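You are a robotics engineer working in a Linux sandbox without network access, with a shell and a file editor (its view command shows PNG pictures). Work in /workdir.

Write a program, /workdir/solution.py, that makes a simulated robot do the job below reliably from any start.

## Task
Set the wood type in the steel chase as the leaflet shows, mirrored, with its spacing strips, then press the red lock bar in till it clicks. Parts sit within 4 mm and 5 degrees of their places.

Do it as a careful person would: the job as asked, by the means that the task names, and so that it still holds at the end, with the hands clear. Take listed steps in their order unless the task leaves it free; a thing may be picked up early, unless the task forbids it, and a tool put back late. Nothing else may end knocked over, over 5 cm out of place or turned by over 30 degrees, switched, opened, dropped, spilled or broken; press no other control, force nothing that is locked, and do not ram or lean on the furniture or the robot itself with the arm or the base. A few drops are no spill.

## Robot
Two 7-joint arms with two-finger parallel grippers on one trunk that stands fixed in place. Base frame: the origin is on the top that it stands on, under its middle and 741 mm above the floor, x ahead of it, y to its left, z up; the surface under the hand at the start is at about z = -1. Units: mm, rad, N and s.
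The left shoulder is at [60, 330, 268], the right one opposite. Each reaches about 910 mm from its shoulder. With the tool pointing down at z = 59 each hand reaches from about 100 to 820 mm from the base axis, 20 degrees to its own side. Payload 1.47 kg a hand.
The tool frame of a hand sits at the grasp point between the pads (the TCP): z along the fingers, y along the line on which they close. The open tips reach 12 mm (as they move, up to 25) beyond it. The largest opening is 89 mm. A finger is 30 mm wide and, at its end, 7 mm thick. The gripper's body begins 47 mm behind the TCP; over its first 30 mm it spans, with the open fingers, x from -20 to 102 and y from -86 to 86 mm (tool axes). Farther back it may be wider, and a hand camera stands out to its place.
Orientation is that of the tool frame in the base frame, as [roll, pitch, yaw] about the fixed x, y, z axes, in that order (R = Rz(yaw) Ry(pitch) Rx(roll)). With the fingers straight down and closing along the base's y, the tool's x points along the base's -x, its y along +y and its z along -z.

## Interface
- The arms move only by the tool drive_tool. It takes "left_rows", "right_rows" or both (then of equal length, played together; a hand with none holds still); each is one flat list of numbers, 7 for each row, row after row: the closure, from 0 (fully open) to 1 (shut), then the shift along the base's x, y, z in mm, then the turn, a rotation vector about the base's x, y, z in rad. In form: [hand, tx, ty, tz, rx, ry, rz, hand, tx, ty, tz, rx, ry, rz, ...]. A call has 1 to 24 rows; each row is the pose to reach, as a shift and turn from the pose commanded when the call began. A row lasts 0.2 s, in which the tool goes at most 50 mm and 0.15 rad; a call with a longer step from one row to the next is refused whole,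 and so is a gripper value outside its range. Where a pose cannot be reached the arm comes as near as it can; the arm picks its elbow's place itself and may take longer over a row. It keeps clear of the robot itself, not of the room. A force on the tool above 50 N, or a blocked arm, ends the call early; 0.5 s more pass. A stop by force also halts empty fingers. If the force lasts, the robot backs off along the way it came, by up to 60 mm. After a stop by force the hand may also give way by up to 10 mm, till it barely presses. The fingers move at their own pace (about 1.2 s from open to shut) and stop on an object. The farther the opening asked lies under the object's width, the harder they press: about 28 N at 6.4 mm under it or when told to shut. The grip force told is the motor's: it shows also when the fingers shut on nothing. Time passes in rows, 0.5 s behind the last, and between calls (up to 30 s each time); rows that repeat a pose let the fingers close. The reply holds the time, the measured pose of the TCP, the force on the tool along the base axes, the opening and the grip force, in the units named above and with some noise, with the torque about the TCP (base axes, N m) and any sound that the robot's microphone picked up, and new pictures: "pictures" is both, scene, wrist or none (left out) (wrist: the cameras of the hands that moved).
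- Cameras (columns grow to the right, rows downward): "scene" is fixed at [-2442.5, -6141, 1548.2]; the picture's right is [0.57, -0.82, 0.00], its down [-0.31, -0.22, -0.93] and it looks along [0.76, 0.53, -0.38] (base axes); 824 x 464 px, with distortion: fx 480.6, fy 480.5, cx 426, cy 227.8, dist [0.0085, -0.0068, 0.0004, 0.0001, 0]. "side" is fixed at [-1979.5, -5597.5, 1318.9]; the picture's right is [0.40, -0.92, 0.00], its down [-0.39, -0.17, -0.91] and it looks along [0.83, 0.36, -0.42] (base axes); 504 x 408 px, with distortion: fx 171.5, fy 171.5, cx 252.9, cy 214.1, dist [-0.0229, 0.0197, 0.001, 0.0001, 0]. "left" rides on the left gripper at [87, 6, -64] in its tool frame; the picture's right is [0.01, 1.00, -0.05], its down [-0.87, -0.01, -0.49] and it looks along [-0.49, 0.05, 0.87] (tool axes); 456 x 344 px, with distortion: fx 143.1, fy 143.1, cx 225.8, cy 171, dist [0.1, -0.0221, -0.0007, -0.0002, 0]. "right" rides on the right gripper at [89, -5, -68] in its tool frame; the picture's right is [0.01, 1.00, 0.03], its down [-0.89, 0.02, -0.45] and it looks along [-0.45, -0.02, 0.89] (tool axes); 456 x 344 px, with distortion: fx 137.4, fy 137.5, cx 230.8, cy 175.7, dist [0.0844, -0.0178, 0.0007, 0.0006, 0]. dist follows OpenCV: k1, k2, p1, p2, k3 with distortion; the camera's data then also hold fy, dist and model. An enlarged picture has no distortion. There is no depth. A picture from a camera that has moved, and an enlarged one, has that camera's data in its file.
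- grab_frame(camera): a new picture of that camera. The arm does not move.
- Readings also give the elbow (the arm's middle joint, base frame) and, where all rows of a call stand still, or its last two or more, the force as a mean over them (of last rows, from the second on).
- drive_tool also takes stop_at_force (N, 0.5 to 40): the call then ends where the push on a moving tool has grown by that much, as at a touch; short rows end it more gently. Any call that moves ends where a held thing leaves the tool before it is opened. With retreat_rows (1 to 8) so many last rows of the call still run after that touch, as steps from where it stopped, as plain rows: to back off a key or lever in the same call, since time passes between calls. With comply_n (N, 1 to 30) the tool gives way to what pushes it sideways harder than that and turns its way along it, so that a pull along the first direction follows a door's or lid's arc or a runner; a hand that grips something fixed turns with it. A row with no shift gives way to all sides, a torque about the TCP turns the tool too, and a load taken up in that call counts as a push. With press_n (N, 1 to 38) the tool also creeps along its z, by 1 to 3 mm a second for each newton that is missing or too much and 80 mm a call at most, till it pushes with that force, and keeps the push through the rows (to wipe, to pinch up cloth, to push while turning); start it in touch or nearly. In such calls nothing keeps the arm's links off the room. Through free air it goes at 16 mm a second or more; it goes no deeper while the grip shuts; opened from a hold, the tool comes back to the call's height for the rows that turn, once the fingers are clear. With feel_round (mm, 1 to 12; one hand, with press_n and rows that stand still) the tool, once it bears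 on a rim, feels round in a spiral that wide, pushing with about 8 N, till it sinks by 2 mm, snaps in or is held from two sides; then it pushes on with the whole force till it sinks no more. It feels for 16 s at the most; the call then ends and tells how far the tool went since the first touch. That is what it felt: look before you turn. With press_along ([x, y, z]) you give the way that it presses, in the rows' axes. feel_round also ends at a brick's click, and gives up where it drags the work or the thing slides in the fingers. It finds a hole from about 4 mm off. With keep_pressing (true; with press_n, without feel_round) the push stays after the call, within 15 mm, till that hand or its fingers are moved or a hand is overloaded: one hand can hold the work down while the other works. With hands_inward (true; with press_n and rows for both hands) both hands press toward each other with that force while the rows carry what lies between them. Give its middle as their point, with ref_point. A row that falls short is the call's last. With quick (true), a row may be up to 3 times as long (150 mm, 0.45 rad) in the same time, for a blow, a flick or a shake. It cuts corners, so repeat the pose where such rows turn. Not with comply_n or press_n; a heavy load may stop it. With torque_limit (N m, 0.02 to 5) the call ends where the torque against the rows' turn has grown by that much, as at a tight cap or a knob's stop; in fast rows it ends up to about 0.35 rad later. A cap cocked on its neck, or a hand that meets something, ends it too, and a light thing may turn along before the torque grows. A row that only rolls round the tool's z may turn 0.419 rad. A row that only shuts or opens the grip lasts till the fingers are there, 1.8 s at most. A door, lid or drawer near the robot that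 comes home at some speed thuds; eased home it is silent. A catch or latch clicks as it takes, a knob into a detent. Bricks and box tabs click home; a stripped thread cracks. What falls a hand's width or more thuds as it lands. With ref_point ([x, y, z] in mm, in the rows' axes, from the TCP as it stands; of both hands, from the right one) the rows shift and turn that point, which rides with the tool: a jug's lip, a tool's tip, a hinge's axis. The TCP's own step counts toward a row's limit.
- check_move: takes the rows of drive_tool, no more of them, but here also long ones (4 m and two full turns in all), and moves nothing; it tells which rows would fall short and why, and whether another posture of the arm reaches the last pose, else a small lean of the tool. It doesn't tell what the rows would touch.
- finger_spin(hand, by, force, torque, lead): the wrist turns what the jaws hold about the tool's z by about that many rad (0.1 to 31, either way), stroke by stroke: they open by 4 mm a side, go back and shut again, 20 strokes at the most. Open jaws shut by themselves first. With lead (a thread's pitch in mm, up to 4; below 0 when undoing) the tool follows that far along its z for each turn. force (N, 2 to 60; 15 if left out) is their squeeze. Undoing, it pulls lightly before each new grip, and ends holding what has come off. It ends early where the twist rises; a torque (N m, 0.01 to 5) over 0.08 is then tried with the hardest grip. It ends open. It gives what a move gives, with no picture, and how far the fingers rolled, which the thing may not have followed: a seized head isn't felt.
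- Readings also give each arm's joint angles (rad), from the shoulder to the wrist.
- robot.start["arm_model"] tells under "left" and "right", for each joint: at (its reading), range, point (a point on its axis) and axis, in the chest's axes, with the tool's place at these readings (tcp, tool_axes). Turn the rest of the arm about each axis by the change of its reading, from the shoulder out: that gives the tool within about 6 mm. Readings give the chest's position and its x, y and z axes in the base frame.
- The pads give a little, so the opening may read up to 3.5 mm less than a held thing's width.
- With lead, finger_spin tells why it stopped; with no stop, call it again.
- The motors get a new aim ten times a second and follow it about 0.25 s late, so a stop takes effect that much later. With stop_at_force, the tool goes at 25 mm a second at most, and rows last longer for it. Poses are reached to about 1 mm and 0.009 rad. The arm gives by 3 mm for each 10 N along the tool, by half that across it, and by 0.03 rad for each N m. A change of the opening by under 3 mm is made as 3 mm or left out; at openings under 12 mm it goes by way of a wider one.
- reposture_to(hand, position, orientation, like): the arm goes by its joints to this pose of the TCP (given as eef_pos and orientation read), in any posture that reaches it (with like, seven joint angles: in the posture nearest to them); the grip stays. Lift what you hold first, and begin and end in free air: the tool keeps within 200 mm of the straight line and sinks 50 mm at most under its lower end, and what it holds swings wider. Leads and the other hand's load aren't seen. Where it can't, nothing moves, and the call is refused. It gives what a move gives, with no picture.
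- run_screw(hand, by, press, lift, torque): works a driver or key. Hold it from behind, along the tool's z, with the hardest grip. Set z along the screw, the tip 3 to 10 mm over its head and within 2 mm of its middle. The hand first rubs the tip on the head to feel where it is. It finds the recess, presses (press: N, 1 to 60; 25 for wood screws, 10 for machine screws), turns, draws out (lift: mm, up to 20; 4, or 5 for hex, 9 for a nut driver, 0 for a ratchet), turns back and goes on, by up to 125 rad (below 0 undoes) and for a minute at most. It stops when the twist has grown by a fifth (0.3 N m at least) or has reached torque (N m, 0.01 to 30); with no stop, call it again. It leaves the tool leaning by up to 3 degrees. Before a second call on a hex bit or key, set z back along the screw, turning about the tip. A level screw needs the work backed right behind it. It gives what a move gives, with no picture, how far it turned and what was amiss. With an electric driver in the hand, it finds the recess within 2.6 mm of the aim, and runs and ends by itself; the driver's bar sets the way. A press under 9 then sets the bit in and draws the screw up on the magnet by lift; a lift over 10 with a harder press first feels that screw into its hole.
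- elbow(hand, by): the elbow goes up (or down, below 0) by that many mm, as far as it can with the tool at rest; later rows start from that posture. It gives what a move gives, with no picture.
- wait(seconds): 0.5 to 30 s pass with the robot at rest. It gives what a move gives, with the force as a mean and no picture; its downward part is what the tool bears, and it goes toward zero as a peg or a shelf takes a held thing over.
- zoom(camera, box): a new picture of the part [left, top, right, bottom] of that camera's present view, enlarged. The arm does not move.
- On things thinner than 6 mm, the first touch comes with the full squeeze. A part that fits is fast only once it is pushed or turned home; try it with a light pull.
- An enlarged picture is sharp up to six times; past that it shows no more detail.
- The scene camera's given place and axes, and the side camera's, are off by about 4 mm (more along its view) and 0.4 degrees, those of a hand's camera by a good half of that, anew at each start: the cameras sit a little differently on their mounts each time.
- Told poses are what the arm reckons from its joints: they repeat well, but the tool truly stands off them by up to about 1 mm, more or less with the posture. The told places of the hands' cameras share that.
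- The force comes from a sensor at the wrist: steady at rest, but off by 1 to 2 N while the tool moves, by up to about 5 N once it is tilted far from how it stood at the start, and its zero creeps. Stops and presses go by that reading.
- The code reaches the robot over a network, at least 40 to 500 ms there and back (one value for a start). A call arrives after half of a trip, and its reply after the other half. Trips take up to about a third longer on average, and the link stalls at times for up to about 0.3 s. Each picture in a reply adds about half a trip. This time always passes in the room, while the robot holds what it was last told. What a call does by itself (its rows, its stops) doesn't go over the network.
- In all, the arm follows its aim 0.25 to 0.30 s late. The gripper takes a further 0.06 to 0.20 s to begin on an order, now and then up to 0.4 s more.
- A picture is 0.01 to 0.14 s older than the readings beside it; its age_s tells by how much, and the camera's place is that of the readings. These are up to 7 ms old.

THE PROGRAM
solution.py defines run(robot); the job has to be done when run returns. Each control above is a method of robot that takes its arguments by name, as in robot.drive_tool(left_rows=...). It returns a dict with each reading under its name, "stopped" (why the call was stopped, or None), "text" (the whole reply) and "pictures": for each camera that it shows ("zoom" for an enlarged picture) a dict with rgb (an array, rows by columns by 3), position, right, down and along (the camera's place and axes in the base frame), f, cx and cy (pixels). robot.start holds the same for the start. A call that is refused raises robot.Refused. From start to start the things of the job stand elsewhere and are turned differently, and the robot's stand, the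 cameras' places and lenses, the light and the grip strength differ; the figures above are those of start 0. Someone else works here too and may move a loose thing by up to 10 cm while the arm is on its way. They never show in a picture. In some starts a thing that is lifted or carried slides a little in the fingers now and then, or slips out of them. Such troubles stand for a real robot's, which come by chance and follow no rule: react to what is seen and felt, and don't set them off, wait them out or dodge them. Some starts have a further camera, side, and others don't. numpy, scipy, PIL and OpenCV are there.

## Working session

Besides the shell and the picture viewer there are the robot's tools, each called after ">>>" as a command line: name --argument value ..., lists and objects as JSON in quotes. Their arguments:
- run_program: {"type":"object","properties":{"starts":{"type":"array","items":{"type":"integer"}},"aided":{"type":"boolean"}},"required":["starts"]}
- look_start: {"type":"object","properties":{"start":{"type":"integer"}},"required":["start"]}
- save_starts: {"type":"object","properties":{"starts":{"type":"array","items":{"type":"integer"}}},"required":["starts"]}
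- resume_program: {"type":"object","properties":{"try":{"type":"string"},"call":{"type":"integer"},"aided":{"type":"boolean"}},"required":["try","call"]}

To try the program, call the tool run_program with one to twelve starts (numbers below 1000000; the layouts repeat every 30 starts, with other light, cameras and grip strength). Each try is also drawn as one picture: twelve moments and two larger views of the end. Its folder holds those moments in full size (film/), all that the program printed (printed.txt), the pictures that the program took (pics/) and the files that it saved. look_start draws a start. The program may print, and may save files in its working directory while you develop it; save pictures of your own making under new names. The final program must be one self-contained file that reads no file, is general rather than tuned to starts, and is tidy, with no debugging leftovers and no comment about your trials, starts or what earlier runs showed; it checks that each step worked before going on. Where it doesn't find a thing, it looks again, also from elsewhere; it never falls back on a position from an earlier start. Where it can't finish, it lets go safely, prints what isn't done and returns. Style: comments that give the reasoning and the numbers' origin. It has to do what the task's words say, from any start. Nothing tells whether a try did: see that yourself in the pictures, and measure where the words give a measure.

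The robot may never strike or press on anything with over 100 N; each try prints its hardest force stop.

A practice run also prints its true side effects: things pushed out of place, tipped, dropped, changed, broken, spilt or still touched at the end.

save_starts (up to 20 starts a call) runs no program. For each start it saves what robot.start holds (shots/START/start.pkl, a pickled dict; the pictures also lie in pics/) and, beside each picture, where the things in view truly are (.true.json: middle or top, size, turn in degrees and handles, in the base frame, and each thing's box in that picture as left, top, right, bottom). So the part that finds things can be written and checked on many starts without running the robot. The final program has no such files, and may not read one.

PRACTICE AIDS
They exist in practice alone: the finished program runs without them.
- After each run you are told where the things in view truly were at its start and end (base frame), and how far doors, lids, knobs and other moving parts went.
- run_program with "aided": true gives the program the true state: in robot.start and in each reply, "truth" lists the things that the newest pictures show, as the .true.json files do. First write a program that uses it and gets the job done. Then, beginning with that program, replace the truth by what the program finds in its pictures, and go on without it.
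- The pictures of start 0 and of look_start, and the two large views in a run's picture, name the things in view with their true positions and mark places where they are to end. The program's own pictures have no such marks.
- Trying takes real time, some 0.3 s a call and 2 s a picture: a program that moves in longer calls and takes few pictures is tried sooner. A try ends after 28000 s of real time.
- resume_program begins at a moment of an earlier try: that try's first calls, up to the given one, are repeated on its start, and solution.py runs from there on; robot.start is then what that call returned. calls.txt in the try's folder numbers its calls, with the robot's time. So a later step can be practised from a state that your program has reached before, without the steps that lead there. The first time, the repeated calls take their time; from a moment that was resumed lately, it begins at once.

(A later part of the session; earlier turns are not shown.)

```bash
cd /workdir && cat src/50_bench.py
```

```text
# --------------------------------------------------------------------------------------
# The bench: what lies where, and ways for the arms between it all
# --------------------------------------------------------------------------------------

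HOVER = 42.0  # a lifted part clears set type (27 high), and falls softly if it slips
ALOFT = 345.0  # the fingers clear the leaflet (265 high)
TIGHT = 0.2  # the least share of a comfortable distance that still counts as clear
MOST_LEAN = 1.15  # of the tool; farther, and the gripper's body meets the table
# The camera post between the arms: foot, neck, plate and pole.
POST = [drum(pose(), 57, 58), drum(pose(), 38, 90), box(pose(), (-85, -26, 85), (70, 26, 108), 15),
        box(pose(), (-90, -22, 100), (22, 22, 800), 20)]


def way_up(tool, height=HOVER):
    """Two poses by which the tool rises: back along its fingers, then straight up."""
    back = tool @ pose(z=-min(height, 25))
    return back, raised(back, tool[2, 3] + height - back[2, 3])


class Bench:
    def __init__(self, robot):
        self.robot = robot
        self.arms = [Arm(robot, "left"), Arm(robot, "right")]
        self.busy = None  # the arm that is over the table; the other one waits at its side
        self.slots = list(leaflet_steps())
        self.chase = Thing("chase")
        self.parts = [Thing(slot.name) for slot in self.slots]
        self.things = [self.chase, *self.parts, *map(Thing, BYSTANDERS)]

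    def lying(self, *but):
        """The things whose place is known and that no hand holds."""
        return [thing for thing in self.things if thing.where is not None and thing not in but
                and all(arm.held is not thing for arm in self.arms)]

    def filled(self):
        return [slot for slot in self.slots if slot.offset is not None]

    def holder(self):
        return next((arm for arm in self.arms if arm.held), None)

    def solids(self, *but):
        return [solid for thing in self.lying(*but) for solid in thing.solids()]

    def feet(self):
        """The robot's own fixed parts: the post, and each arm's flange, column and plug."""
        solids = list(POST)
        for arm in self.arms:
            foot = pose(*arm.shoulder[:2])
            solids += [drum(foot, 63, 14), drum(foot, 58, 220), box(foot, (-105, -30, 0), (0, 30, 55))]
        return solids

    def room(self, arm, joints, in_hand, but=()):
        """For each posture, the least distance to anything as a share of what is comfortable:
        30 mm from what is tall, 15 from the robot, 8 from low things and 5 from the table."""
        centres, radii = arm.balls(joints, in_hand)
        other = self.arms[arm is self.arms[0]]
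        other_centres, other_radii = other.balls(other.joints[None], hand_balls(other.gap)[:7])

        def between(a, a_radii, b, b_radii):
            return (norm(a[:, :, None] - b[:, None], axis=-1) - a_radii[:, None] - b_radii).min((1, 2))

        shares = [between(centres, radii, other_centres, other_radii) / 30,
                  between(centres[:, 10:], radii[10:], centres[:, :5], radii[:5]) / 15,
                  (centres[..., 2] - radii - arm.table).min(1) / 5]
        # The robot often refuses to bring a hand within 45 mm of the other arm's column.
        obstacles = [(solid, 15) for solid in self.feet()] + [(drum(pose(*other.shoulder[:2]), 62, 360), 45)]
        obstacles += [(solid, 30 if thing.kind.size[2] > 40 else 8)
                      for thing in self.lying(*but) for solid in thing.solids()]
        shares += [(box_distance(centres[:, 5:], solid) - radii[5:]).min(1) / comfort for solid, comfort in obstacles]
        return np.min(shares, 0)

    def room_at(self, arm, tools, gap, but=(), hover=HOVER):
        """For each tool pose, the room on the way down to it: -1 if it is out of reach, and
        less for each mishap at a like pose, so that another one is tried."""
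        tools = np.array(tools)
        joints, good = arm.solve([(tool, *way_up(tool, hover)) for tool in tools])
        good = good.reshape(-1, 3).all(1) & (tools[:, 2, 2] < -np.cos(MOST_LEAN))
        result = np.full(len(tools), -1.0)
        if good.any():
            joints = joints[good.repeat(3)]
            rooms = np.minimum(self.room(arm, joints, hand_balls(gap), but), arm.ease(joints))
            result[good] = rooms.reshape(-1, 3).min(1).clip(None, 1)
        for mishap in arm.mishaps:
            unlike = norm((tools - mishap)[:, :2, 3], axis=1) / 60 + norm(rotvec(inv(mishap) @ tools), axis=1) / 0.5
            result *= np.where(unlike < 1, 0.6, 1)
        return result

    def routes(self, arm, goal):
        """Clear ways to a pose as lists of stations, the best first: straight there, or
        higher, or along another circle round the shoulder, or round a corner near an end."""
        in_hand = hand_balls(arm.gap)
        if arm.held:
            load = arm.held.balls()
            in_hand = np.vstack([in_hand, np.c_[apply(arm.hold, load[:, :3]), load[:, 3]]])
        start, end = arm.polar(arm.aim), arm.polar(goal)
        top = max(start[2], end[2])
        detours = [[np.r_[at[0], radius or at[1], height, at[3:]] for at in (start, end)]
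                   for height in np.unique(np.clip([top, top + 50, top + 150, ALOFT], 0, max(top, ALOFT)))
                   for radius in (None, 250, 330, 450)]
        detours += [[arm.polar(pose(*shift) @ at)] for at in (arm.aim, goal)
                    for shift in (*ring(8, 110), *ring(8, 220))]
        found = []
        for detour in [[], *detours]:
            tools = arm.stations([start, *detour, end])
            joints, good = arm.solve(tools)
            if not good.all():
                continue
            joints = np.vstack([arm.joints, joints])
            # About how far the hand goes for a radian of each joint; check every 15 mm.
            lengths = norm(np.diff(joints, axis=0) * [600, 500, 300, 400, 200, 250, 100], axis=1)
            room = self.room(arm, np.vstack([np.linspace(a, b, int(length / 15) + 2) for a, b, length
                                             in zip(joints, joints[1:], lengths)]), in_hand)
            if room.min() >= min(TIGHT, room[0] - 0.05):
                fall = (max(tool[2, 3] for tool in tools) - top) * bool(arm.held)  # loads are kept low
                found.append((lengths.sum() + 300 * np.maximum(1 - room, 0).sum() + 10 * fall, tools))
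                if room.min() >= 1 and not detour:
                    yield found.pop()[1]
        yield from (tools for _, tools in sorted(found, key=lambda route: route[0]))

    def go(self, arm, goal):
        """Take an arm to a pose, and first up if some trouble has left it low. The robot
        doesn't make a move that it finds too near to itself; then another way is tried."""
        for sideways in (-25 * arm.aim[:2, 2], (0, 0), *ring(4, 12)):
            if apply(arm.aim, (0, 0, tip_reach(arm.gap)))[2] < arm.table + 35:
                with suppress(Trouble):
                    arm.drive(pose(*sideways, HOVER) @ arm.aim, step=8)
        for refusals in range(3):
            tools = next(itertools.islice(self.routes(arm, goal), refusals, None), None)
            if tools is None:
                break
            try:
                for tool in tools:
                    arm.reposture(tool)
                return
            except self.robot.Refused:
                continue
        arm.mishaps += [goal] * 2
        raise Trouble(f"the {arm.name} arm has no clear way")

    def park(self, arm):
        self.go(arm, arm.from_polar(arm.side * 1.9, 380, ALOFT, arm.side * np.pi / 2))

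    def travel(self, arm, goal):
        if self.busy not in (arm, None):
            self.park(self.busy)
        self.busy = arm
        self.go(arm, goal)

    # Looking for things.

    def overview(self, arm):
        """The view between the camera's plumb line and the fingers, in two halves."""
        return Picture([arm.zoom((left, -0.62), (left + 1.1, 0.24)) for left in (-1.05, -0.05)], arm)

    def survey(self, radius=380, spin=np.pi / 2):
        """Look from an arc round each shoulder; that covers all that the arms can reach."""
        pictures = []
        for arm in self.arms:
            for bearing in np.linspace(1.9, -1.1, 7):
                tool = arm.from_polar(arm.side * bearing, radius, ALOFT, arm.side * spin)
                try:
                    self.travel(arm, tool)
                except Trouble:
                    continue
                pictures.append(self.overview(arm))
        self.recognise(pictures)

    def hover_near(self, arm, place, height, spin):
        """Go to the clear pose at this height that is nearest to being above a place."""
        bearing, radius = arm.polar(pose(*place[:2, 3], height) @ DOWN)[:2]
        tools = [arm.from_polar(bearing + turn, np.clip(radius + out, 240, 660), arm.table + height, spin)
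                 for turn in np.linspace(-0.45, 0.45, 7) for out in range(-160, 81, 40)]
        costs = [apart(tool, place) - 300 * room
                 for tool, room in zip(tools, self.room_at(arm, tools, arm.gap, hover=0))]
        self.travel(arm, tools[np.argmin(costs)])

    def viewer(self, place):
        """The arm that is best placed to look at a place; changing arms takes time."""
        return self.holder() or min(self.arms, key=lambda arm: abs(apart(place, pose(*arm.shoulder)) - 430)
                                    + 200 * (arm is not self.busy))

    def look_round(self, place):
        """Views of a place from three sides; from lower down if a held part could fall."""
        arm, pictures = self.viewer(place), []
        for spin in sorted((-2.1, 0, 2.1), reverse=bool(arm.polar(arm.aim)[3] > 0)):
            with suppress(Trouble):
                self.hover_near(arm, place, 110 if arm.held else 170, spin)
                pictures.append(self.overview(arm))
        if not pictures:
            raise Trouble("no hand could get a view")
        return pictures

    def recognise(self, pictures):
        """Find the missing things in pictures, and those that are plainly no longer where
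        they lay. The chase's band and the lock bar pass for a strip as well, so they claim
        their places first; else the best evidence does."""
        for thing in self.lying(self.chase, *(slot.part for slot in self.filled())):
            fits = [Fit([picture], thing.kind.outline, thing.where, (5, 5, 0, 0, 0, 0.1), (5, 3, 1.5),
                        self.blockers(thing)) for picture in pictures]
            if thing.kind.size[2] < 40 and max(f.seen for f in fits) > 0.8 and max(f.score for f in fits) < 0.3:
                thing.where = None
        missing = [thing for thing in self.things if thing.where is None]
        level = np.mean([picture.arm.table for picture in pictures])
        found = [(name != "chase", name != "lock bar", -evidence, name, where)
                 for name in sorted({thing.name for thing in missing})
                 for evidence, where in sightings(pictures, KINDS[name], level) if evidence > 0.5]
        for *_, name, where in sorted(found, key=lambda entry: entry[:3]):
            thing = next((thing for thing in missing if thing.name == name and thing.where is None), None)
            if thing and all(apart(where @ thing.kind.key_middle, other.where @ other.kind.key_middle) > 19
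                             for other in self.lying() if other is not self.chase or thing.kind.size[0] > 100):
                self.put(thing, where)

    def put(self, thing, where):
        """Note a thing's pose; what is set in the chase goes with it."""
        thing.where = where
        if thing is self.chase:
            for slot in self.filled():
                slot.part.where = where @ slot.seat @ slot.offset

    def in_chase(self, thing, where):
        return thing in self.parts and all(np.abs(inv(self.chase.where) @ where)[:2, 3] < (90, 75))

    def settled(self, thing, where, within=4.5):
        """A pose that is nearly flat on the table or on the bed, put exactly there."""
        if thing.name.endswith("strip") and lean_of(where) > 2:  # either face may be up
            where = where @ pose(z=thing.kind.size[2], rx=np.pi)
        level = self.chase.where[2, 3] + BED if self.in_chase(thing, where) else self.busy.table
        stand, size = min(thing.kind.stands(), key=lambda face: lean_of(where @ face[0]))
        flat = pose(*apply(where @ stand, UP * size / 2)[:2], level, rz=yaw_of(where @ stand)) @ inv(stand)
        return flat if np.abs(apply(where - flat, thing.corners())[:, 2]).max() < within else where

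    def outline_of(self, thing, where):
        """What shows well of a thing. The bed mirrors the sides of type and its neighbours
        are wood too, so there its face counts alone. What is set helps to place the chase."""
        if thing is self.chase:
            return np.concatenate([thing.kind.outline] + [moved(slot.part.kind.first, slot.seat @ slot.offset)
                                                          for slot in self.filled() if slot.name != "brown strip"])
        flat_type = thing.name in TYPE and lean_of(where) < 0.2
        return thing.kind.first if flat_type and self.in_chase(thing, where) else thing.kind.outline

    def measure(self, pictures, thing, guesses, spread=(5, 5, 0.7, 0.003, 0.003, 0.1), reaches=(5, 3, 1.5, 1)):
        """The best fit of a thing in close pictures; spread is along the table's axes. If type
        has shifted, the chase fits better without it."""
        def fitted(outline, guess):
            middle = pose(*(guess @ thing.kind.middle)[:3, 3])
            return Fit(pictures, outline, guess, spread, reaches, self.blockers(thing), pivot=middle)

        fit = max((fitted(self.outline_of(thing, guess), guess) for guess in guesses), key=lambda fit: fit.evidence)
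        if thing is self.chase and self.filled() and fit.score <= 0.7:
            bare = max((fitted(thing.kind.outline, guess) for guess in guesses), key=lambda fit: fit.evidence)
            return max(fit, bare, key=lambda fit: fit.score)
        return fit

    def inspect(self, thing, place):
        """Look for a thing round a place; a part may lie any way up, and on other things.
        True if it is found in the middle of the views."""
        def fitted(guesses):
            fits = [self.measure(pictures, thing, [at], (5, 5, 5, 0.1, 0.1, 0.1), (4, 2.5, 1.5, 1)) for at in guesses]
            return sorted((fit for fit in fits if thing is self.chase
                           or min(box_distance((fit.where @ kind.middle)[:3, 3], solid) for solid in solids) > 3),
                          key=lambda fit: -fit.evidence)

        pictures = self.look_round(place)
        kind, table, solids = thing.kind, self.busy.table, [solid for solid in self.solids(thing) if solid[1][2] < 40]
        guesses = [pose(*place[:2, 3], table, rz=yaw_of(place)), place]
        for height in (0,) if thing is self.chase else (2, 14, 26):
            guesses += sum(likely_places(pictures, kind, table + height, 4), [])
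        if thing is not self.chase:
            guesses = likely_poses(pictures, kind, guesses, guesses[0], solids)
            guesses += [self.settled(thing, guess, 15) for guess in guesses]
        fits = fitted(guesses)
        # A body fits about as well after half a turn, and may cling to the wrong one of two edges.
        turns = [pose(0, 0, 10.5, *angle * axis) @ pose(z=-10.5) for axis in np.eye(3) for angle in (-0.2, 0.2, np.pi)]
        for _ in range(2 if fits and thing.name in TYPE else 0):
            fits = sorted(fits + fitted(fits[0].where @ turns), key=lambda fit: -fit.evidence)
        thing.where = None
        if fits and fits[0].score > 0.6 and fits[0].evidence > 30:
            self.put(thing, self.settled(thing, fits[0].where))
        central = thing.where is not None and apart(thing.where, place) < 70
        self.recognise(pictures)
        return central

    def search(self, thing, near):
        """Look for a lost thing round a place, in widening rings, and all over the table."""
        def round_about(shifts):
            return [partial(self.inspect, thing, pose(*shift) @ near) for shift in shifts]

        thing.where = None
        for look in (*round_about([(0, 0)]), self.survey, *round_about(ring(5, 90)),
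                     partial(self.survey, 300, -np.pi / 2), *round_about(ring(10, 190))):
            with suppress(Trouble):
                if not look() and thing.where is not None:
                    self.inspect(thing, thing.where)
            if thing.where is not None:
                return
        raise GiveUp(f"the {thing.name} is nowhere to be seen")

    def blockers(self, thing):
        """What may hide a thing's outline: nothing flat, but the chase's walls its own band."""
        solids = self.feet() + self.solids(thing is not self.chase and thing)
        for arm in self.arms:
            if arm.held not in (None, thing):
                arm.held.where = arm.tool @ arm.hold
                solids += arm.held.solids()
        return [solid for solid in solids if solid[1][2] > BED]

    def sight(self, arm, thing):
        """Measure a thing from where the hand is. If it doesn't show there, it is searched
        for, and the step has to begin again."""
        kind, last = thing.kind, self.settled(thing, thing.where)
        self.put(thing, last)
        outline = self.outline_of(thing, last)
        picture = arm.look_at(apply(last, outline["point"] + 14 * outline["faces"][:, 0]))
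        fit = self.measure([picture], thing, [last], reaches=(2.5, 1.5, 1))
        if (fit.score < 0.9 or fit.weakest < 0.7) and lean_of(last) < 0.2:
            places = sum(likely_places([picture], kind, last[2, 3], 3), [last, last @ pose(rz=np.pi)])
            near = (max(15, kind.size[0] / 2), 15)  # a strip that has moved lengthwise still half fits
            wider = self.measure([picture], thing, [at for at in places if all(np.abs(inv(last) @ at)[:2, 3] < near)])
            if wider.evidence > fit.evidence + 8:
                fit = wider
        if fit.score > 0.7 and (fit.seen > 0.5 or outline is not kind.first):  # strokes look alike
            turns = round(yaw_of(inv(fit.where) @ last) / kind.period)
            self.put(thing, fit.where @ pose(rz=turns * kind.period))
        elif not thing.is_trusted():
            self.search_again(thing)

    def search_again(self, thing):
        """Search for a thing that one view didn't show. If it is there after all, that view
        was at fault, and the three that it may take to pick it up are not to hold the work up."""
        last = thing.where
        self.search(thing, last)
        thing.trust = 3 if norm(((thing.where - last) @ thing.kind.middle)[:3, 3]) < 3 else 0
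        raise Trouble(f"the {thing.name} had to be looked for")

    def sight_held(self, arm):
        """Measure how a part sits in the fingers; it can slide and swivel between the pads.
        True if it shows there; of a strip, the end has to show as well as the sides."""
        part, pads = arm.held, arm.tool @ pose(z=tip_reach(arm.gap) - 5)
        guess, outline, fits = arm.tool @ arm.hold, part.kind.outline, []
        picture = arm.look_at(apply(guess, part.corners(10)))
        for swivel in np.array([0, -1, 1, -2, 2]) * 14 / part.kind.size.max():
            fits.append(Fit([picture], outline, pads @ pose(ry=swivel) @ inv(pads) @ guess,
                            (4, 2, 3, 0.01, 0.1, 0.02), (5, 3, 1.5, 1), pivot=pads))
            if fits[-1].score > 0.9:
                break
        fit = max(fits, key=lambda fit: fit.evidence)
        if part.name in TYPE and fit.seen < 0.5:  # a side alone fits many poses, so a slide has to be plain
            firm = Fit([picture], outline, guess, (1, 1, 1, 0.01, 0.02, 0.01), (2, 1.5, 1), pivot=pads)
            fit = firm if firm.evidence > fit.evidence - 25 else fit
        if fit.score > 0.6:
            arm.hold = inv(arm.tool) @ fit.where
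        return fit.score > 0.6 and (fit.weakest > 0.3 or not part.name.endswith("strip"))

    def fit_mount(self, pictures, level, doubt):
        """The pose of the chase, within doubt of a level, and the error of the camera's mount
        with which all pictures agree about it."""
        guess = pose(*self.chase.where[:2, 3], level, rz=yaw_of(self.chase.where))

        def chase_as_told(x):
            return [picture.camera @ inv(picture.camera @ pose(*x[6:])) @ guess @ pose(*x[:6]) for picture in pictures]

        spread = (5, 5, doubt, 0, 0, 0.05, 2.5, 2.5, 4, 0.004, 0.004, 0.004)
        x, edges = adjust(pictures, self.chase.kind.outline, chase_as_told, spread, (14, 10, 6, 4, 3, 2))
        near = [np.sum(np.abs(e.misses(where)) < 1.2) / max(e.counts.sum(), 1) for e, where in zip(edges, chase_as_told(x))]
        if sorted(near)[1] < 0.5:  # one view may be lost to glare
            self.chase.where = None
            raise Trouble("the views of the chase don't agree")
        return guess @ pose(*x[:6]), pose(*x[6:])

    def calibrate(self, arm):
        """A camera sits a few mm off its told place. Find by how much, from views of the
        chase from all round and from the height of its bed, which the fingers feel."""
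        def view():
            outline = self.chase.kind.outline
            return arm.look_at(apply(self.chase.where, outline["point"] + 20 * outline["faces"][:, 0]))

        arm.set_gap(0)
        pictures = []
        for spin, height in ((2.3, 150), (0.8, 70), (-0.8, 150), (-2.3, 70)):
            self.hover_near(arm, self.chase.where @ pose(y=-35), height, arm.side * spin)
            pictures.append(view())
        self.chase.where = self.fit_mount(pictures, arm.table, 5)[0]

        tools = [self.chase.where @ pose(x, y, BED + 10 + tip_reach(0), rz=turn) @ DOWN
                 for x in (0, -55, 55) for y in (0, -40, 40) for turn in np.arange(4) * np.pi / 2]
        tool = tools[np.argmax(self.room_at(arm, tools, 0, [self.chase]))]
        self.travel(arm, raised(tool, HOVER))
        pictures.append(view())
        touched = (arm.drive(tool, step=DESCENT, stop_at_force=5)["stopped"]
                   or arm.drive(raised(tool, -20), step=FEELING, stop_at_force=3)["stopped"])
        arm.read(self.robot.wait(seconds=0.5))
        table = arm.tool[2, 3] - tip_reach(0) - BED
        arm.drive(raised(tool, HOVER))
        if not touched or abs(table - self.chase.where[2, 3]) > 8:
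            raise Trouble("the chase's bed was not felt where it was seen")
        self.chase.where, arm.mount_error = self.fit_mount(pictures, table, 0.01)
        arm.calibrated = True
        for other in self.arms:
            if other is arm or not other.calibrated:
                other.table = table
```

```bash
cd /workdir && cat src/60_job.py
```

```text
# --------------------------------------------------------------------------------------
# The job
# --------------------------------------------------------------------------------------

RELEASE = 7.0  # how far the fingers open in the chase; more would push on the type


class Grip:
    """A way to take a part: the tool's pose in the part's frame, the width gripped and the
    opening before. tips is the middle between the fingertips, at the height of their
    lowest corner, seen from the stand: the face on which the part is to be laid down."""

    def __init__(self, tips, width, turn, tilt=0.0, slack=13, stand=pose()):
        self.tips, self.width, self.gap, self.stand = tips, width, width + slack, stand
        self.awkwardness = 1.2 * abs(tilt) + norm(tips[:2]) / 70
        self.tool = (stand @ raised(pose(*tips, rz=turn), PAD_HALF * abs(np.sin(tilt)))
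                     @ pose(ry=tilt) @ DOWN @ pose(z=-tip_reach(width - 2)))


def setting_grips(kind):
    """The grips with which a part can go into the chase. Those that lean, or are off the
    middle, are for a chase that stands close to the robot."""
    if kind.name in TYPE:  # above the strips, and not past the side that meets the last letter
        places, y, z, width, slack = [max(0, PAD_HALF + 1.5 - kind.size[0] / 2)], 0, 13.5, 42, 13
    elif kind.name == "lock bar":  # so high on its handle that the fingers' backs clear the type
        places, y, z, width, slack = [0], -4, 15, 12, 8
    else:
        places, y, z, width, slack = [0, -45, 45], 0, 3, 20, 13
    for way, turn in ((1, 0), (-1, np.pi)):
        yield from (Grip((x, y, z), width, turn, 0, slack) for x in places)
        # A leaning pad grips with its lower corner, which is 9 mm off its middle.
        yield from (Grip((-9 * np.sign(tilt) * way, y, min(z, 13.5)), width, turn, tilt, slack)
                    for tilt in (-0.8, -0.5, 0.5, 0.8))


def fetching_grips(kind):
    """Grips to bring a part out from where no setting grip can take it: narrow, high and
    offset ones for a crowd, and leaning ones for the robot's foot. By leaning one way and
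    then the other, the hand also turns fallen type over, a quarter turn at a time."""
    for stand, (length, depth, height) in kind.stands():
        if kind.name in TYPE:
            sides = [((depth, length)[quarter % 2], quarter * np.pi / 2) for quarter in range(4)]
            leaning, upright = [(0, 0, 6)], [(x, 0, z) for x in (0, -8, 8) for z in (6, height - 8.5)]
        else:
            sides, z = [(depth, 0), (depth, np.pi)], 3 if height < depth else height - 7
            leaning, upright = [(x, 0, z) for x in (0, -35, 35)], [(x, 0, z) for x in range(-45, 46, 15)]
        for width, turn in sides:
            yield from (Grip(tips, width, turn, tilt, 13, stand) for tips in leaning for tilt in np.arange(-7, 6) * 0.15)
            yield from (Grip(apply(pose(rz=turn), tips), width, turn, 0, 6, stand) for tips in upright)


def ways_to_lay(part):
    """The poses in which a part can be let go over a place, the most upright first. A long
    part on its edge can't be turned flat in the hand, so it is let go leaning as far as the
    fingers allow: it is balanced at 0.55, but can bounce back upright from 0.65."""
    turns = [inv(stand) for stand, _ in part.kind.stands()]
    if part.name not in TYPE:
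        turns += [pose(rx=roll) @ turn for turn in turns[1:] for roll in np.outer((0.95, 0.85, 0.75), (-1, 1)).flat]
    for turn in sorted(turns, key=lean_of):
        corners = apply(turn, part.corners())
        yield pose(*-corners.mean(0)[:2], -corners[:, 2].min()) @ turn


class Job(Bench):
    # Taking and laying down.

    def room_at_slot(self, arm, slot, tool, width):
        """The room for the hand at a slot, with the tool at this pose on the part. The chase
        and the parts don't count: the fingers are meant to come close to them."""
        way = self.way_in(slot)
        tools = [self.chase.where @ at @ tool for at in (raised(way[0], -26), way[-1])]
        return self.room_at(arm, tools, width + RELEASE, [self.chase, *self.parts]).min()

    def setters(self, slot):
        """The best arms and grips for putting a part into its slot, each with a cost."""
        options = [(self.room_at_slot(arm, slot, grip.tool, grip.width), arm, grip)
                   for arm in self.arms for grip in setting_grips(KINDS[slot.name])]
        options = [(grip.awkwardness - room, arm, grip) for room, arm, grip in options if room > TIGHT]
        least = min((cost for cost, *_ in options), default=0)
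        return [option for option in options if option[0] < least + 0.4]

    def room_for_taking(self, slot, arm, grip, lies, places):
        """The room for a grip on a part that lies in this pose on each of the places. On the
        lock bar's handle the fingers just fit beside the set type."""
        but = [slot.part, *(other.part for other in self.filled() if slot.name == "lock bar")]
        return self.room_at(arm, [place @ lies @ grip.tool for place in places], grip.gap, but)

    def choose_grip(self, slot):
        """An arm and a grip that can also set the part, or else ones that can fetch it."""
        part, options = slot.part, []
        for cost, arm, grip in self.setters(slot):
            room = self.room_for_taking(slot, arm, grip, pose(), [part.where])[0]
            if room > TIGHT:
                cost += apart(part.where, pose(*arm.shoulder)) / 2000 + 0.2 * (arm is not self.busy)
                options.append((cost - room, arm, grip))
        if not options:
            grips = [grip for grip in fetching_grips(part.kind) if lean_of(part.where @ grip.tool @ DOWN) < MOST_LEAN]
            for arm, gap in itertools.product(self.arms, {grip.gap for grip in grips}):
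                some = [grip for grip in grips if grip.gap == gap]
                tools = [part.where @ grip.tool for grip in some]
                for grip, tool, room in zip(some, tools, self.room_at(arm, tools, gap)):
                    cost = 2 * lean_of(grip.stand) + max(lean_of(tool @ DOWN), grip.awkwardness) + grip.tips[2] / 40
                    options += [(cost - room, arm, grip)] * bool(room > TIGHT)
        if options:
            return min(options, key=lambda option: option[0])[1:]
        # The map may be out of date, or every grip may have failed by bad luck.
        for arm in self.arms:
            arm.mishaps.clear()
        self.search(part, part.where)
        raise Trouble(f"no hand can get at the {part.name}")

    def pick(self, slot):
        part = slot.part
        arm, grip = self.choose_grip(slot)
        planned = part.where @ grip.tool
        if grip.gap < arm.gap:
            arm.set_gap(grip.gap)
        self.travel(arm, way_up(planned)[1])
        arm.set_gap(grip.gap)
        self.sight(arm, part)
        if self.remedy(slot) != self.pick:
            return
        tool = part.where @ grip.tool
        rooms = self.room_at(arm, [tool, planned], grip.gap)
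        if angle_between(tool, planned) > 0.5 or rooms[0] < min(TIGHT, rooms[1]) - 0.1:
            raise Trouble(f"the {part.name} lies otherwise than it seemed")
        back, above = way_up(tool)
        if arm.drive(raised(above, -8), back, tool, step=DESCENT, stop_at_force=6)["stopped"]:
            arm.mishaps.append(tool)
            arm.drive(back, above, step=12)
            raise Trouble(f"the fingers met something on the way down to the {part.name}")
        arm.set_gap(grip.width - 8)  # the full squeeze
        if abs(arm.gap - grip.width + 1) > 3.5:
            self.let_go(arm, max(grip.gap, arm.gap + 6))
            raise Trouble(f"the fingers missed the {part.name}")
        arm.held, arm.hold = part, inv(grip.tool)
        if not self.sight_held(arm) and not part.is_trusted():
            arm.held = None
            self.let_go(arm, grip.gap)
            self.search_again(part)
        part.trust = 0
        if self.in_chase(part, part.where):  # straight up, so as not to drag its neighbours along
            back = raised(tool, 30)
        arm.drive(back, above, step=12)

    def let_go(self, arm, gap):
        if arm.held:
            arm.held.where = arm.tool @ arm.hold
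        arm.held = None
        arm.set_gap(gap)
        arm.drive(*way_up(arm.aim), step=12)

    def free_places(self, part):
        """Poses for a part on the bare table, the handiest first. Only what lies between
        other things is sure to be table."""
        known = [thing.where[:2, 3] for thing in self.lying()] + [arm.shoulder[:2] for arm in self.arms]
        hull = cv2.convexHull(np.float32(known))
        places = [pose(x, y, self.busy.table, rz=turn * np.pi / 4)
                  for x in range(100, 600, 25) for y in range(-600, 601, 25) for turn in range(8)
                  if cv2.pointPolygonTest(hull, (x, y), True) > 20]
        points = np.array([apply(place, part.balls()[:, :3]) for place in places])
        free = np.min([box_distance(points, solid).min(1) for solid in self.solids() + self.feet()], 0) - 4
        costs = [apart(place, self.busy.aim) + apart(place, self.chase.where) / 2 - 8 * min(space, 40)
                 for place, space in zip(places, free)]
        return [places[i] for i in np.argsort(costs) if free[i] > 12]

    def best_place(self, arm, places, tool, next_grips):
        """The first of the places where there is ample room for the tool at this pose on it, and
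        then for one of the next grips; or else the best one, if any."""
        place, best = None, 0
        for some in (places[i:i + 60] for i in range(0, min(len(places), 1500), 60)):
            here = self.room_at(arm, [raised(at, 2) @ tool for at in some], arm.gap + 12)
            then = np.max([np.full(len(some), 0.01)] + [room_for(some) for room_for in next_grips], 0)
            rooms = np.minimum(here, then).clip(None, 0.55) * (here > TIGHT)
            if rooms.max() > best:
                place, best = some[rooms.argmax()], rooms.max()
            if best > 0.5:
                break
        return place

    def set_aside(self, arm, first_try=True):
        """Lay the held part as upright as the grip allows, and where a hand can take it again:
        to set it, or else to turn it over further."""
        part = arm.held
        slot = next(slot for slot in self.slots if slot.part is part)
        places, balls = self.free_places(part), hand_balls(arm.gap + 12)
        for way in ways_to_lay(part):
            tool, lies = way @ inv(arm.hold), way if part.name in TYPE else pose()
            if lean_of(tool @ DOWN) > MOST_LEAN or min(apply(tool, balls[:, :3])[:, 2] - balls[:, 3]) < -1:
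                continue
            grips = [option[1:] for option in self.setters(slot)]
            if lean_of(lies) > 1:
                grips = [(other, grip) for other in self.arms for grip in fetching_grips(part.kind)
                         if lean_of(grip.stand) < lean_of(lies) - 1 and 0.6 < lean_of(lies @ grip.tool @ DOWN) < 0.9]
            place = self.best_place(arm, places, tool, [partial(self.room_for_taking, slot, *grip, lies) for grip in grips])
            if place is not None:
                break
        else:
            raise GiveUp(f"there is no free place for the {part.name}")
        self.travel(arm, raised(place @ tool, HOVER))
        self.sight_held(arm)
        tool = place @ way @ inv(arm.hold)
        arm.drive(raised(tool, HOVER - 8), raised(tool, 1), step=DESCENT, stop_at_force=5)
        # An early touch means that something lies there, or else that the part hangs low.
        if first_try and arm.tool[2, 3] > tool[2, 3] + 10:
            arm.mishaps += [tool] * 2
            arm.drive(raised(tool, HOVER), step=12)
            self.recognise(self.look_round(place))
            return self.set_aside(arm, False)
        arm.held, part.where = None, place @ lies
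        self.let_go(arm, arm.gap + 12)

    def empty_hands(self):
        if self.holder():
            self.set_aside(self.holder())

    def search(self, thing, near):
        """A search goes high and far, so nothing is taken along."""
        self.empty_hands()
        super().search(thing, near)

    # Setting.

    def way_in(self, slot):
        """The poses, in the chase's frame, through which a part goes in. The play is hardly
        more than the arm's scatter, so a part comes down clear of its neighbours and then
        slides up to them; where it fills a gap, it finds one side first. If it has caught, it
        never got to that side, and it goes farther the next time."""
        def at(x, y, z):
            farther = slot.catches % 3 * np.array([-1, slot.name == "lock bar"]) * (not slot.free.all())
            return pose(x, y, z) @ slot.seat @ pose(*farther)

        over = RIM - BED + 2
        if slot.name in TYPE and slot.free[0]:
            return [at(3, -3, 27), at(3, -3, 2), at(-0.6, 0.6, 2), at(-0.3, 0.3, 1)]
        if slot.name in TYPE:  # rubbing on the last letter does no harm, but the wall would stop it
            return [at(4, -3, 27), at(4, -3, over), at(-0.8, -3, over), at(0.4, -3, over),
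                    at(0.4, -3, 2), at(0.9, 0.6, 2), at(0.9, 0.3, 1)]

        # Long parts go in with one end dipped, strips with room for a finger beside them.
        length = KINDS[slot.name].size[0]
        play, lane = {"green strip": (1, at(20, 0, 0)), "brown strip": (2, at(0, -20, 0)),
                      "lock bar": (2, at(0, -1, 0))}[slot.name]

        def dipped(clear, z, slope, y=0.0):
            return lane @ pose(clear - (length + play) / 2, y, z, ry=-slope) @ pose(length / 2)

        way = [dipped(4, 8, 0.06), dipped(-0.8, 8, 0.06), dipped(-0.8, 8, 0), dipped(play / 2, 8, 0)]
        if slot.name == "lock bar":  # it passes the type first, and rests 1.5 mm high on its catch
            return [dipped(4, 27, 0.06, -3), dipped(4, over, 0.06, -3), dipped(4, over, 0.06, 1.5),
                    dipped(4, over, 0.06), *way, dipped(play / 2, 2.5, 0)]
        return [dipped(4, 27, 0.06), *way, dipped(play / 2, 1, 0)]

    def can_set(self, arm, slot):
        """Whether the part sits in the fingers so that they fit into the chase with it."""
        tool = inv(arm.hold)
        pad = apply(tool, [(x, 0, tip_reach(arm.gap) - back) for x in range(-15, 16, 5) for back in (0, 4, 8)])
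        fits = arm.held is slot.part and lean_of(tool @ DOWN) < 0.92 and abs(tool[1, 1]) > 0.9
        if slot.name in TYPE:
            fits &= pad[:, 2].min() > 11 and all(pad[pad[:, 2] < 22, 0] > -slot.part.kind.size[0] / 2 - 1)
        elif slot.name == "lock bar":
            fits &= pad[:, 2].min() > 10
        return fits and self.room_at_slot(arm, slot, tool, arm.gap) > TIGHT / 2

    def set_in(self, arm, slot):
        way = self.way_in(slot)
        above = raised(way[0], HOVER - way[0][2, 3])
        self.travel(arm, self.chase.where @ above @ inv(arm.hold))
        self.sight(arm, self.chase)
        self.sight_held(arm)
        if not self.can_set(arm, slot):
            raise Trouble(f"the {slot.name} slid in the fingers")
        above, *tools = (self.chase.where @ at @ inv(arm.hold) for at in (above, *way))
        arm.drive(*tools, step=DESCENT, stop_at_force=14)
        if arm.tool[2, 3] > tools[-1][2, 3] + 5:
            arm.drive(raised(arm.aim, above[2, 3] - arm.aim[2, 3]), step=8)
            slot.catches += 1
            if slot.catches % 2 == 0:
                self.review()
            raise Trouble(f"the {slot.name} caught on something")
        self.let_go(arm, arm.gap + RELEASE)

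    def misfit(self, slot):
        """How a part lies off its seat: its shift along the chase's axes, its turn and its lean."""
        seen = inv(self.chase.where) @ slot.part.where
        folds = 2 * np.pi / slot.part.kind.period
        return *(seen - slot.seat)[:3, 3], wrap((yaw_of(seen) - yaw_of(slot.seat)) * folds) / folds, lean_of(seen)

    def remedy(self, slot):
        """What a measured part still needs; None if it is within the 2 mm of play and 3 degrees
        of its seat. What is left after pushing it to the stop is mostly the cameras' error, so
        the limits then widen, but keep under the 4 mm and 5 degrees that are asked for."""
        x, y, z, turn, lean = self.misfit(slot)
        if not (-4 < x < 28 and -28 < y < 4) or abs(z) > 3.5 or abs(turn) > 0.2 or lean > 0.04:
            return self.pick
        if slot.name == "lock bar":
            return self.pick if max(x, -y) > 4 else None
        lag = max(*slot.free * [x, -y], 42 * abs(turn))
        return self.push_home if lag > 2.2 + 0.4 * min(slot.pushes, 3) else None

    def poke(self, tips, length=0.0):
        """Bring shut fingers above a pose of their tips in the chase's frame, and look at the
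        chase. Where room is short the hand leans, but never toward that pose's y, which is
        the way it will push for some length. Returns the arm, and its tool's pose in the chase's frame."""
        tools = [tips @ pose(0, 0, 7 * np.sin(back), back, side) @ pose(-PAD_HALF * np.sign(side), 0, tip_reach(0))
                 @ pose(rz=turn) @ DOWN for back in (0, 0.4) for side in (0, -0.45, 0.45) for turn in (0, np.pi)]
        options = []
        for arm in self.arms:
            rooms = np.min([self.room_at(arm, self.chase.where @ pose(*tips[:3, 1] * far) @ tools, 0,
                                         [self.chase, *self.parts]) for far in (0, length)], 0)
            options += [(min(2 * room, 1) + 0.2 * (arm is self.busy) - lean_of(tool @ DOWN)
                         - 0.03 * angle_between(arm.aim, self.chase.where @ tool), arm, tool)
                        for tool, room in zip(tools, rooms)]
        _, arm, tool = max(options, key=lambda option: option[0])
        arm.set_gap(0)
        self.travel(arm, self.chase.where @ raised(tool, HOVER))
        self.sight(arm, self.chase)
        return arm, tool

    def push_home(self, slot):
        """Push a part that lies on the bed to the left or to the top, whichever is farther."""
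        x, y, *_ = self.misfit(slot)
        axis = np.argmax(np.where(slot.free, [x, -y], -np.inf))
        way = np.array([(-1, 0, 0), (0, 1, 0)][axis])
        lies = inv(self.chase.where) @ slot.part.where
        back, home = (min(apply(where, slot.part.corners()) @ way) for where in (lies, slot.seat))
        tips = pose(*lies[:2, 3], RIM + 2.5 if slot.name in TYPE else BED + 6, rz=(np.pi / 2, 0)[axis])
        tips[axis, 3] = (back - 11) * way[axis]  # a finger is 7 thick, and comes down 4 clear
        length = home - back + 4
        arm, tool = self.poke(tips, length)

        def along(length, height=0):
            return self.chase.where @ pose(*way * length + [0, 0, height]) @ tool

        if not arm.drive(along(0, HOVER - 8), along(0), step=DESCENT, stop_at_force=6)["stopped"]:
            if not arm.drive(along(length - 2), step=DESCENT, stop_at_force=6)["stopped"]:
                arm.drive(along(length + 4), step=FEELING, stop_at_force=6)
            length = min(length, (inv(self.chase.where) @ arm.tool - tool)[:3, 3] @ way)
            arm.drive(along(length - 4), step=5)
            slot.part.where = self.chase.where @ pose(*way * max(length - 4, 0)) @ lies
            slot.pushes += 1
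        arm.drive(raised(arm.aim, HOVER + 10))

    def advance(self, slot):
        """Do the next thing that a slot needs. True once its part is seen on its seat."""
        arm, part = self.holder(), slot.part
        if arm and self.can_set(arm, slot):
            self.set_in(arm, slot)
        elif arm:
            self.set_aside(arm)
        elif part.where is None:
            self.search(part, self.busy.aim)
        elif apart(part.where, self.chase.where @ slot.seat) > 40:
            self.pick(slot)
        else:
            if apart(self.busy.aim, part.where) > 45 or lean_of(self.busy.aim @ DOWN) > 0.6:
                arm = self.viewer(part.where)
                self.hover_near(arm, part.where, 110, np.clip(arm.polar(arm.aim)[3], -2.1, 2.1))
            self.sight(self.busy, self.chase)
            self.sight(self.busy, part)
            remedy = self.remedy(slot)
            if remedy:
                remedy(slot)
            else:
                slot.offset, part.trust = inv(self.chase.where @ slot.seat) @ part.where, 0
        return slot.offset is not None

    def fill(self, slot):
        if slot.part is None:  # of two like parts, the nearer one
            taken = [other.part for other in self.slots]
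            slot.part = min((part for part in self.parts if part.name == slot.name and part not in taken),
                            key=lambda part: np.inf if part.where is None else apart(part.where, self.chase.where))
        self.insist(partial(self.advance, slot), 40, f"the {slot.name} could not be set")

    def review(self):
        """Measure all that is set once more, and put right what has shifted. The last part
        comes first, since pushing it takes the others along."""
        self.empty_hands()
        pictures = self.look_round(self.chase.where)
        fit = self.measure(pictures, self.chase, [self.chase.where], reaches=(2.5, 1.5, 1))
        if fit.score < 0.6:
            self.search_again(self.chase)
        self.put(self.chase, fit.where)
        shifted = []
        for slot in self.filled():
            part = slot.part
            fit = self.measure(pictures, part, [part.where])
            if fit.score < 0.7:  # it can only have gone to the right, or down
                shifts = {(x * slot.free[0], -y * slot.free[1]) for x in (0, 7, 14) for y in (0, 7, 14)}
                fit = self.measure(pictures, part, [self.chase.where @ pose(*shift) @ slot.seat for shift in shifts])
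            if fit.seen > 0.5 and (slot.name in TYPE or fit.score > 0.8):  # strips show little between the type
                part.where, slot.offset = fit.where, inv(self.chase.where @ slot.seat) @ fit.where
                if fit.score < 0.6 or self.remedy(slot):
                    slot.offset, slot.pushes = None, 0
                    shifted.append(slot)
        for slot in reversed(shifted):
            self.fill(slot)

    def lock(self):
        """Press on the lock bar's handle with shut fingers. True once the click was heard."""
        slot = self.slots[-1]
        arm, tool = self.poke(slot.seat @ pose(*slot.offset[:2, 3]) @ pose(0, -4, 21))
        tool = self.chase.where @ tool
        if not arm.drive(raised(tool, HOVER - 8), raised(tool, 6), step=DESCENT, stop_at_force=6)["stopped"]:
            arm.drive(raised(tool, -3), step=FEELING, stop_at_force=3)
            if arm.tool[2, 3] > tool[2, 3] - 2:
                arm.drive(*[arm.aim] * 15, press_n=38, press_along=[0, 0, -1])  # a catch takes up to about 35 N
                if not arm.clicked:
                    arm.drive(raised(arm.aim, -GIVE * (45 - arm.force[2])), step=FEELING)
        with suppress(Trouble):
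            arm.drive(*way_up(tool), step=8)
        return any(arm.clicked for arm in self.arms)

    # The whole.

    def insist(self, step, tries, failure):
        """Repeat a step till it doesn't return False or run into trouble."""
        for _ in range(tries):
            try:
                if step() is not False:
                    return
            except (Trouble, self.robot.Refused) as trouble:
                print(f"Trying again: {trouble}.")
        raise GiveUp(failure)

    def make_ready(self):
        """Take both hands up and to their sides, find everything, and check the cameras."""
        for arm in self.arms:
            arm.drive(raised(arm.aim, max(ALOFT - arm.aim[2, 3], 0)), step=45)
        for arm in sorted(self.arms, key=lambda arm: -arm.side * arm.aim[1, 3]):
            self.park(arm)
        self.survey()
        if any(thing.where is None for thing in self.things):
            self.survey(300, -np.pi / 2)
        if self.chase.where is None:
            raise Trouble("the chase was not seen")
        for arm in self.arms[::-1]:
            if not arm.calibrated:
                self.calibrate(arm)
        for thing in self.lying():
            thing.where[2, 3] = self.busy.table

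    def work(self):
        self.insist(self.make_ready, 5, "the chase could not be found and measured")
        for slot in self.slots[:-1]:
            self.fill(slot)
        self.insist(self.review, 3, "the forme could not be checked")
        self.fill(self.slots[-1])
        self.insist(self.lock, 6, "the lock bar did not click")

    def stand_down(self):
        """Lay down what is held, if need be right where it is, and take the hands clear."""
        arm = self.holder()
        if arm and self.chase.where is not None:
            with suppress(Trouble, GiveUp):
                self.set_aside(arm)
        if arm and arm.held:
            with suppress(Trouble):
                height = apply(arm.tool @ arm.hold, arm.held.corners())[:, 2].min() - arm.table
                arm.drive(raised(arm.aim, -height), step=DESCENT, stop_at_force=4)
                self.let_go(arm, arm.gap + RELEASE)
        if self.busy:
            with suppress(Trouble):
                self.park(self.busy)


def run(robot):
    job = Job(robot)
    try:
        job.work()
        print("The forme is set, and the lock bar has clicked.")
    except GiveUp as reason:
        undone = [f"set the {slot.name}" for slot in job.slots if slot.offset is None] + ["lock the forme"]
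        print(f"Giving up: {reason}. Still to do: {', '.join(undone)}.")
    finally:
        job.stand_down()
```

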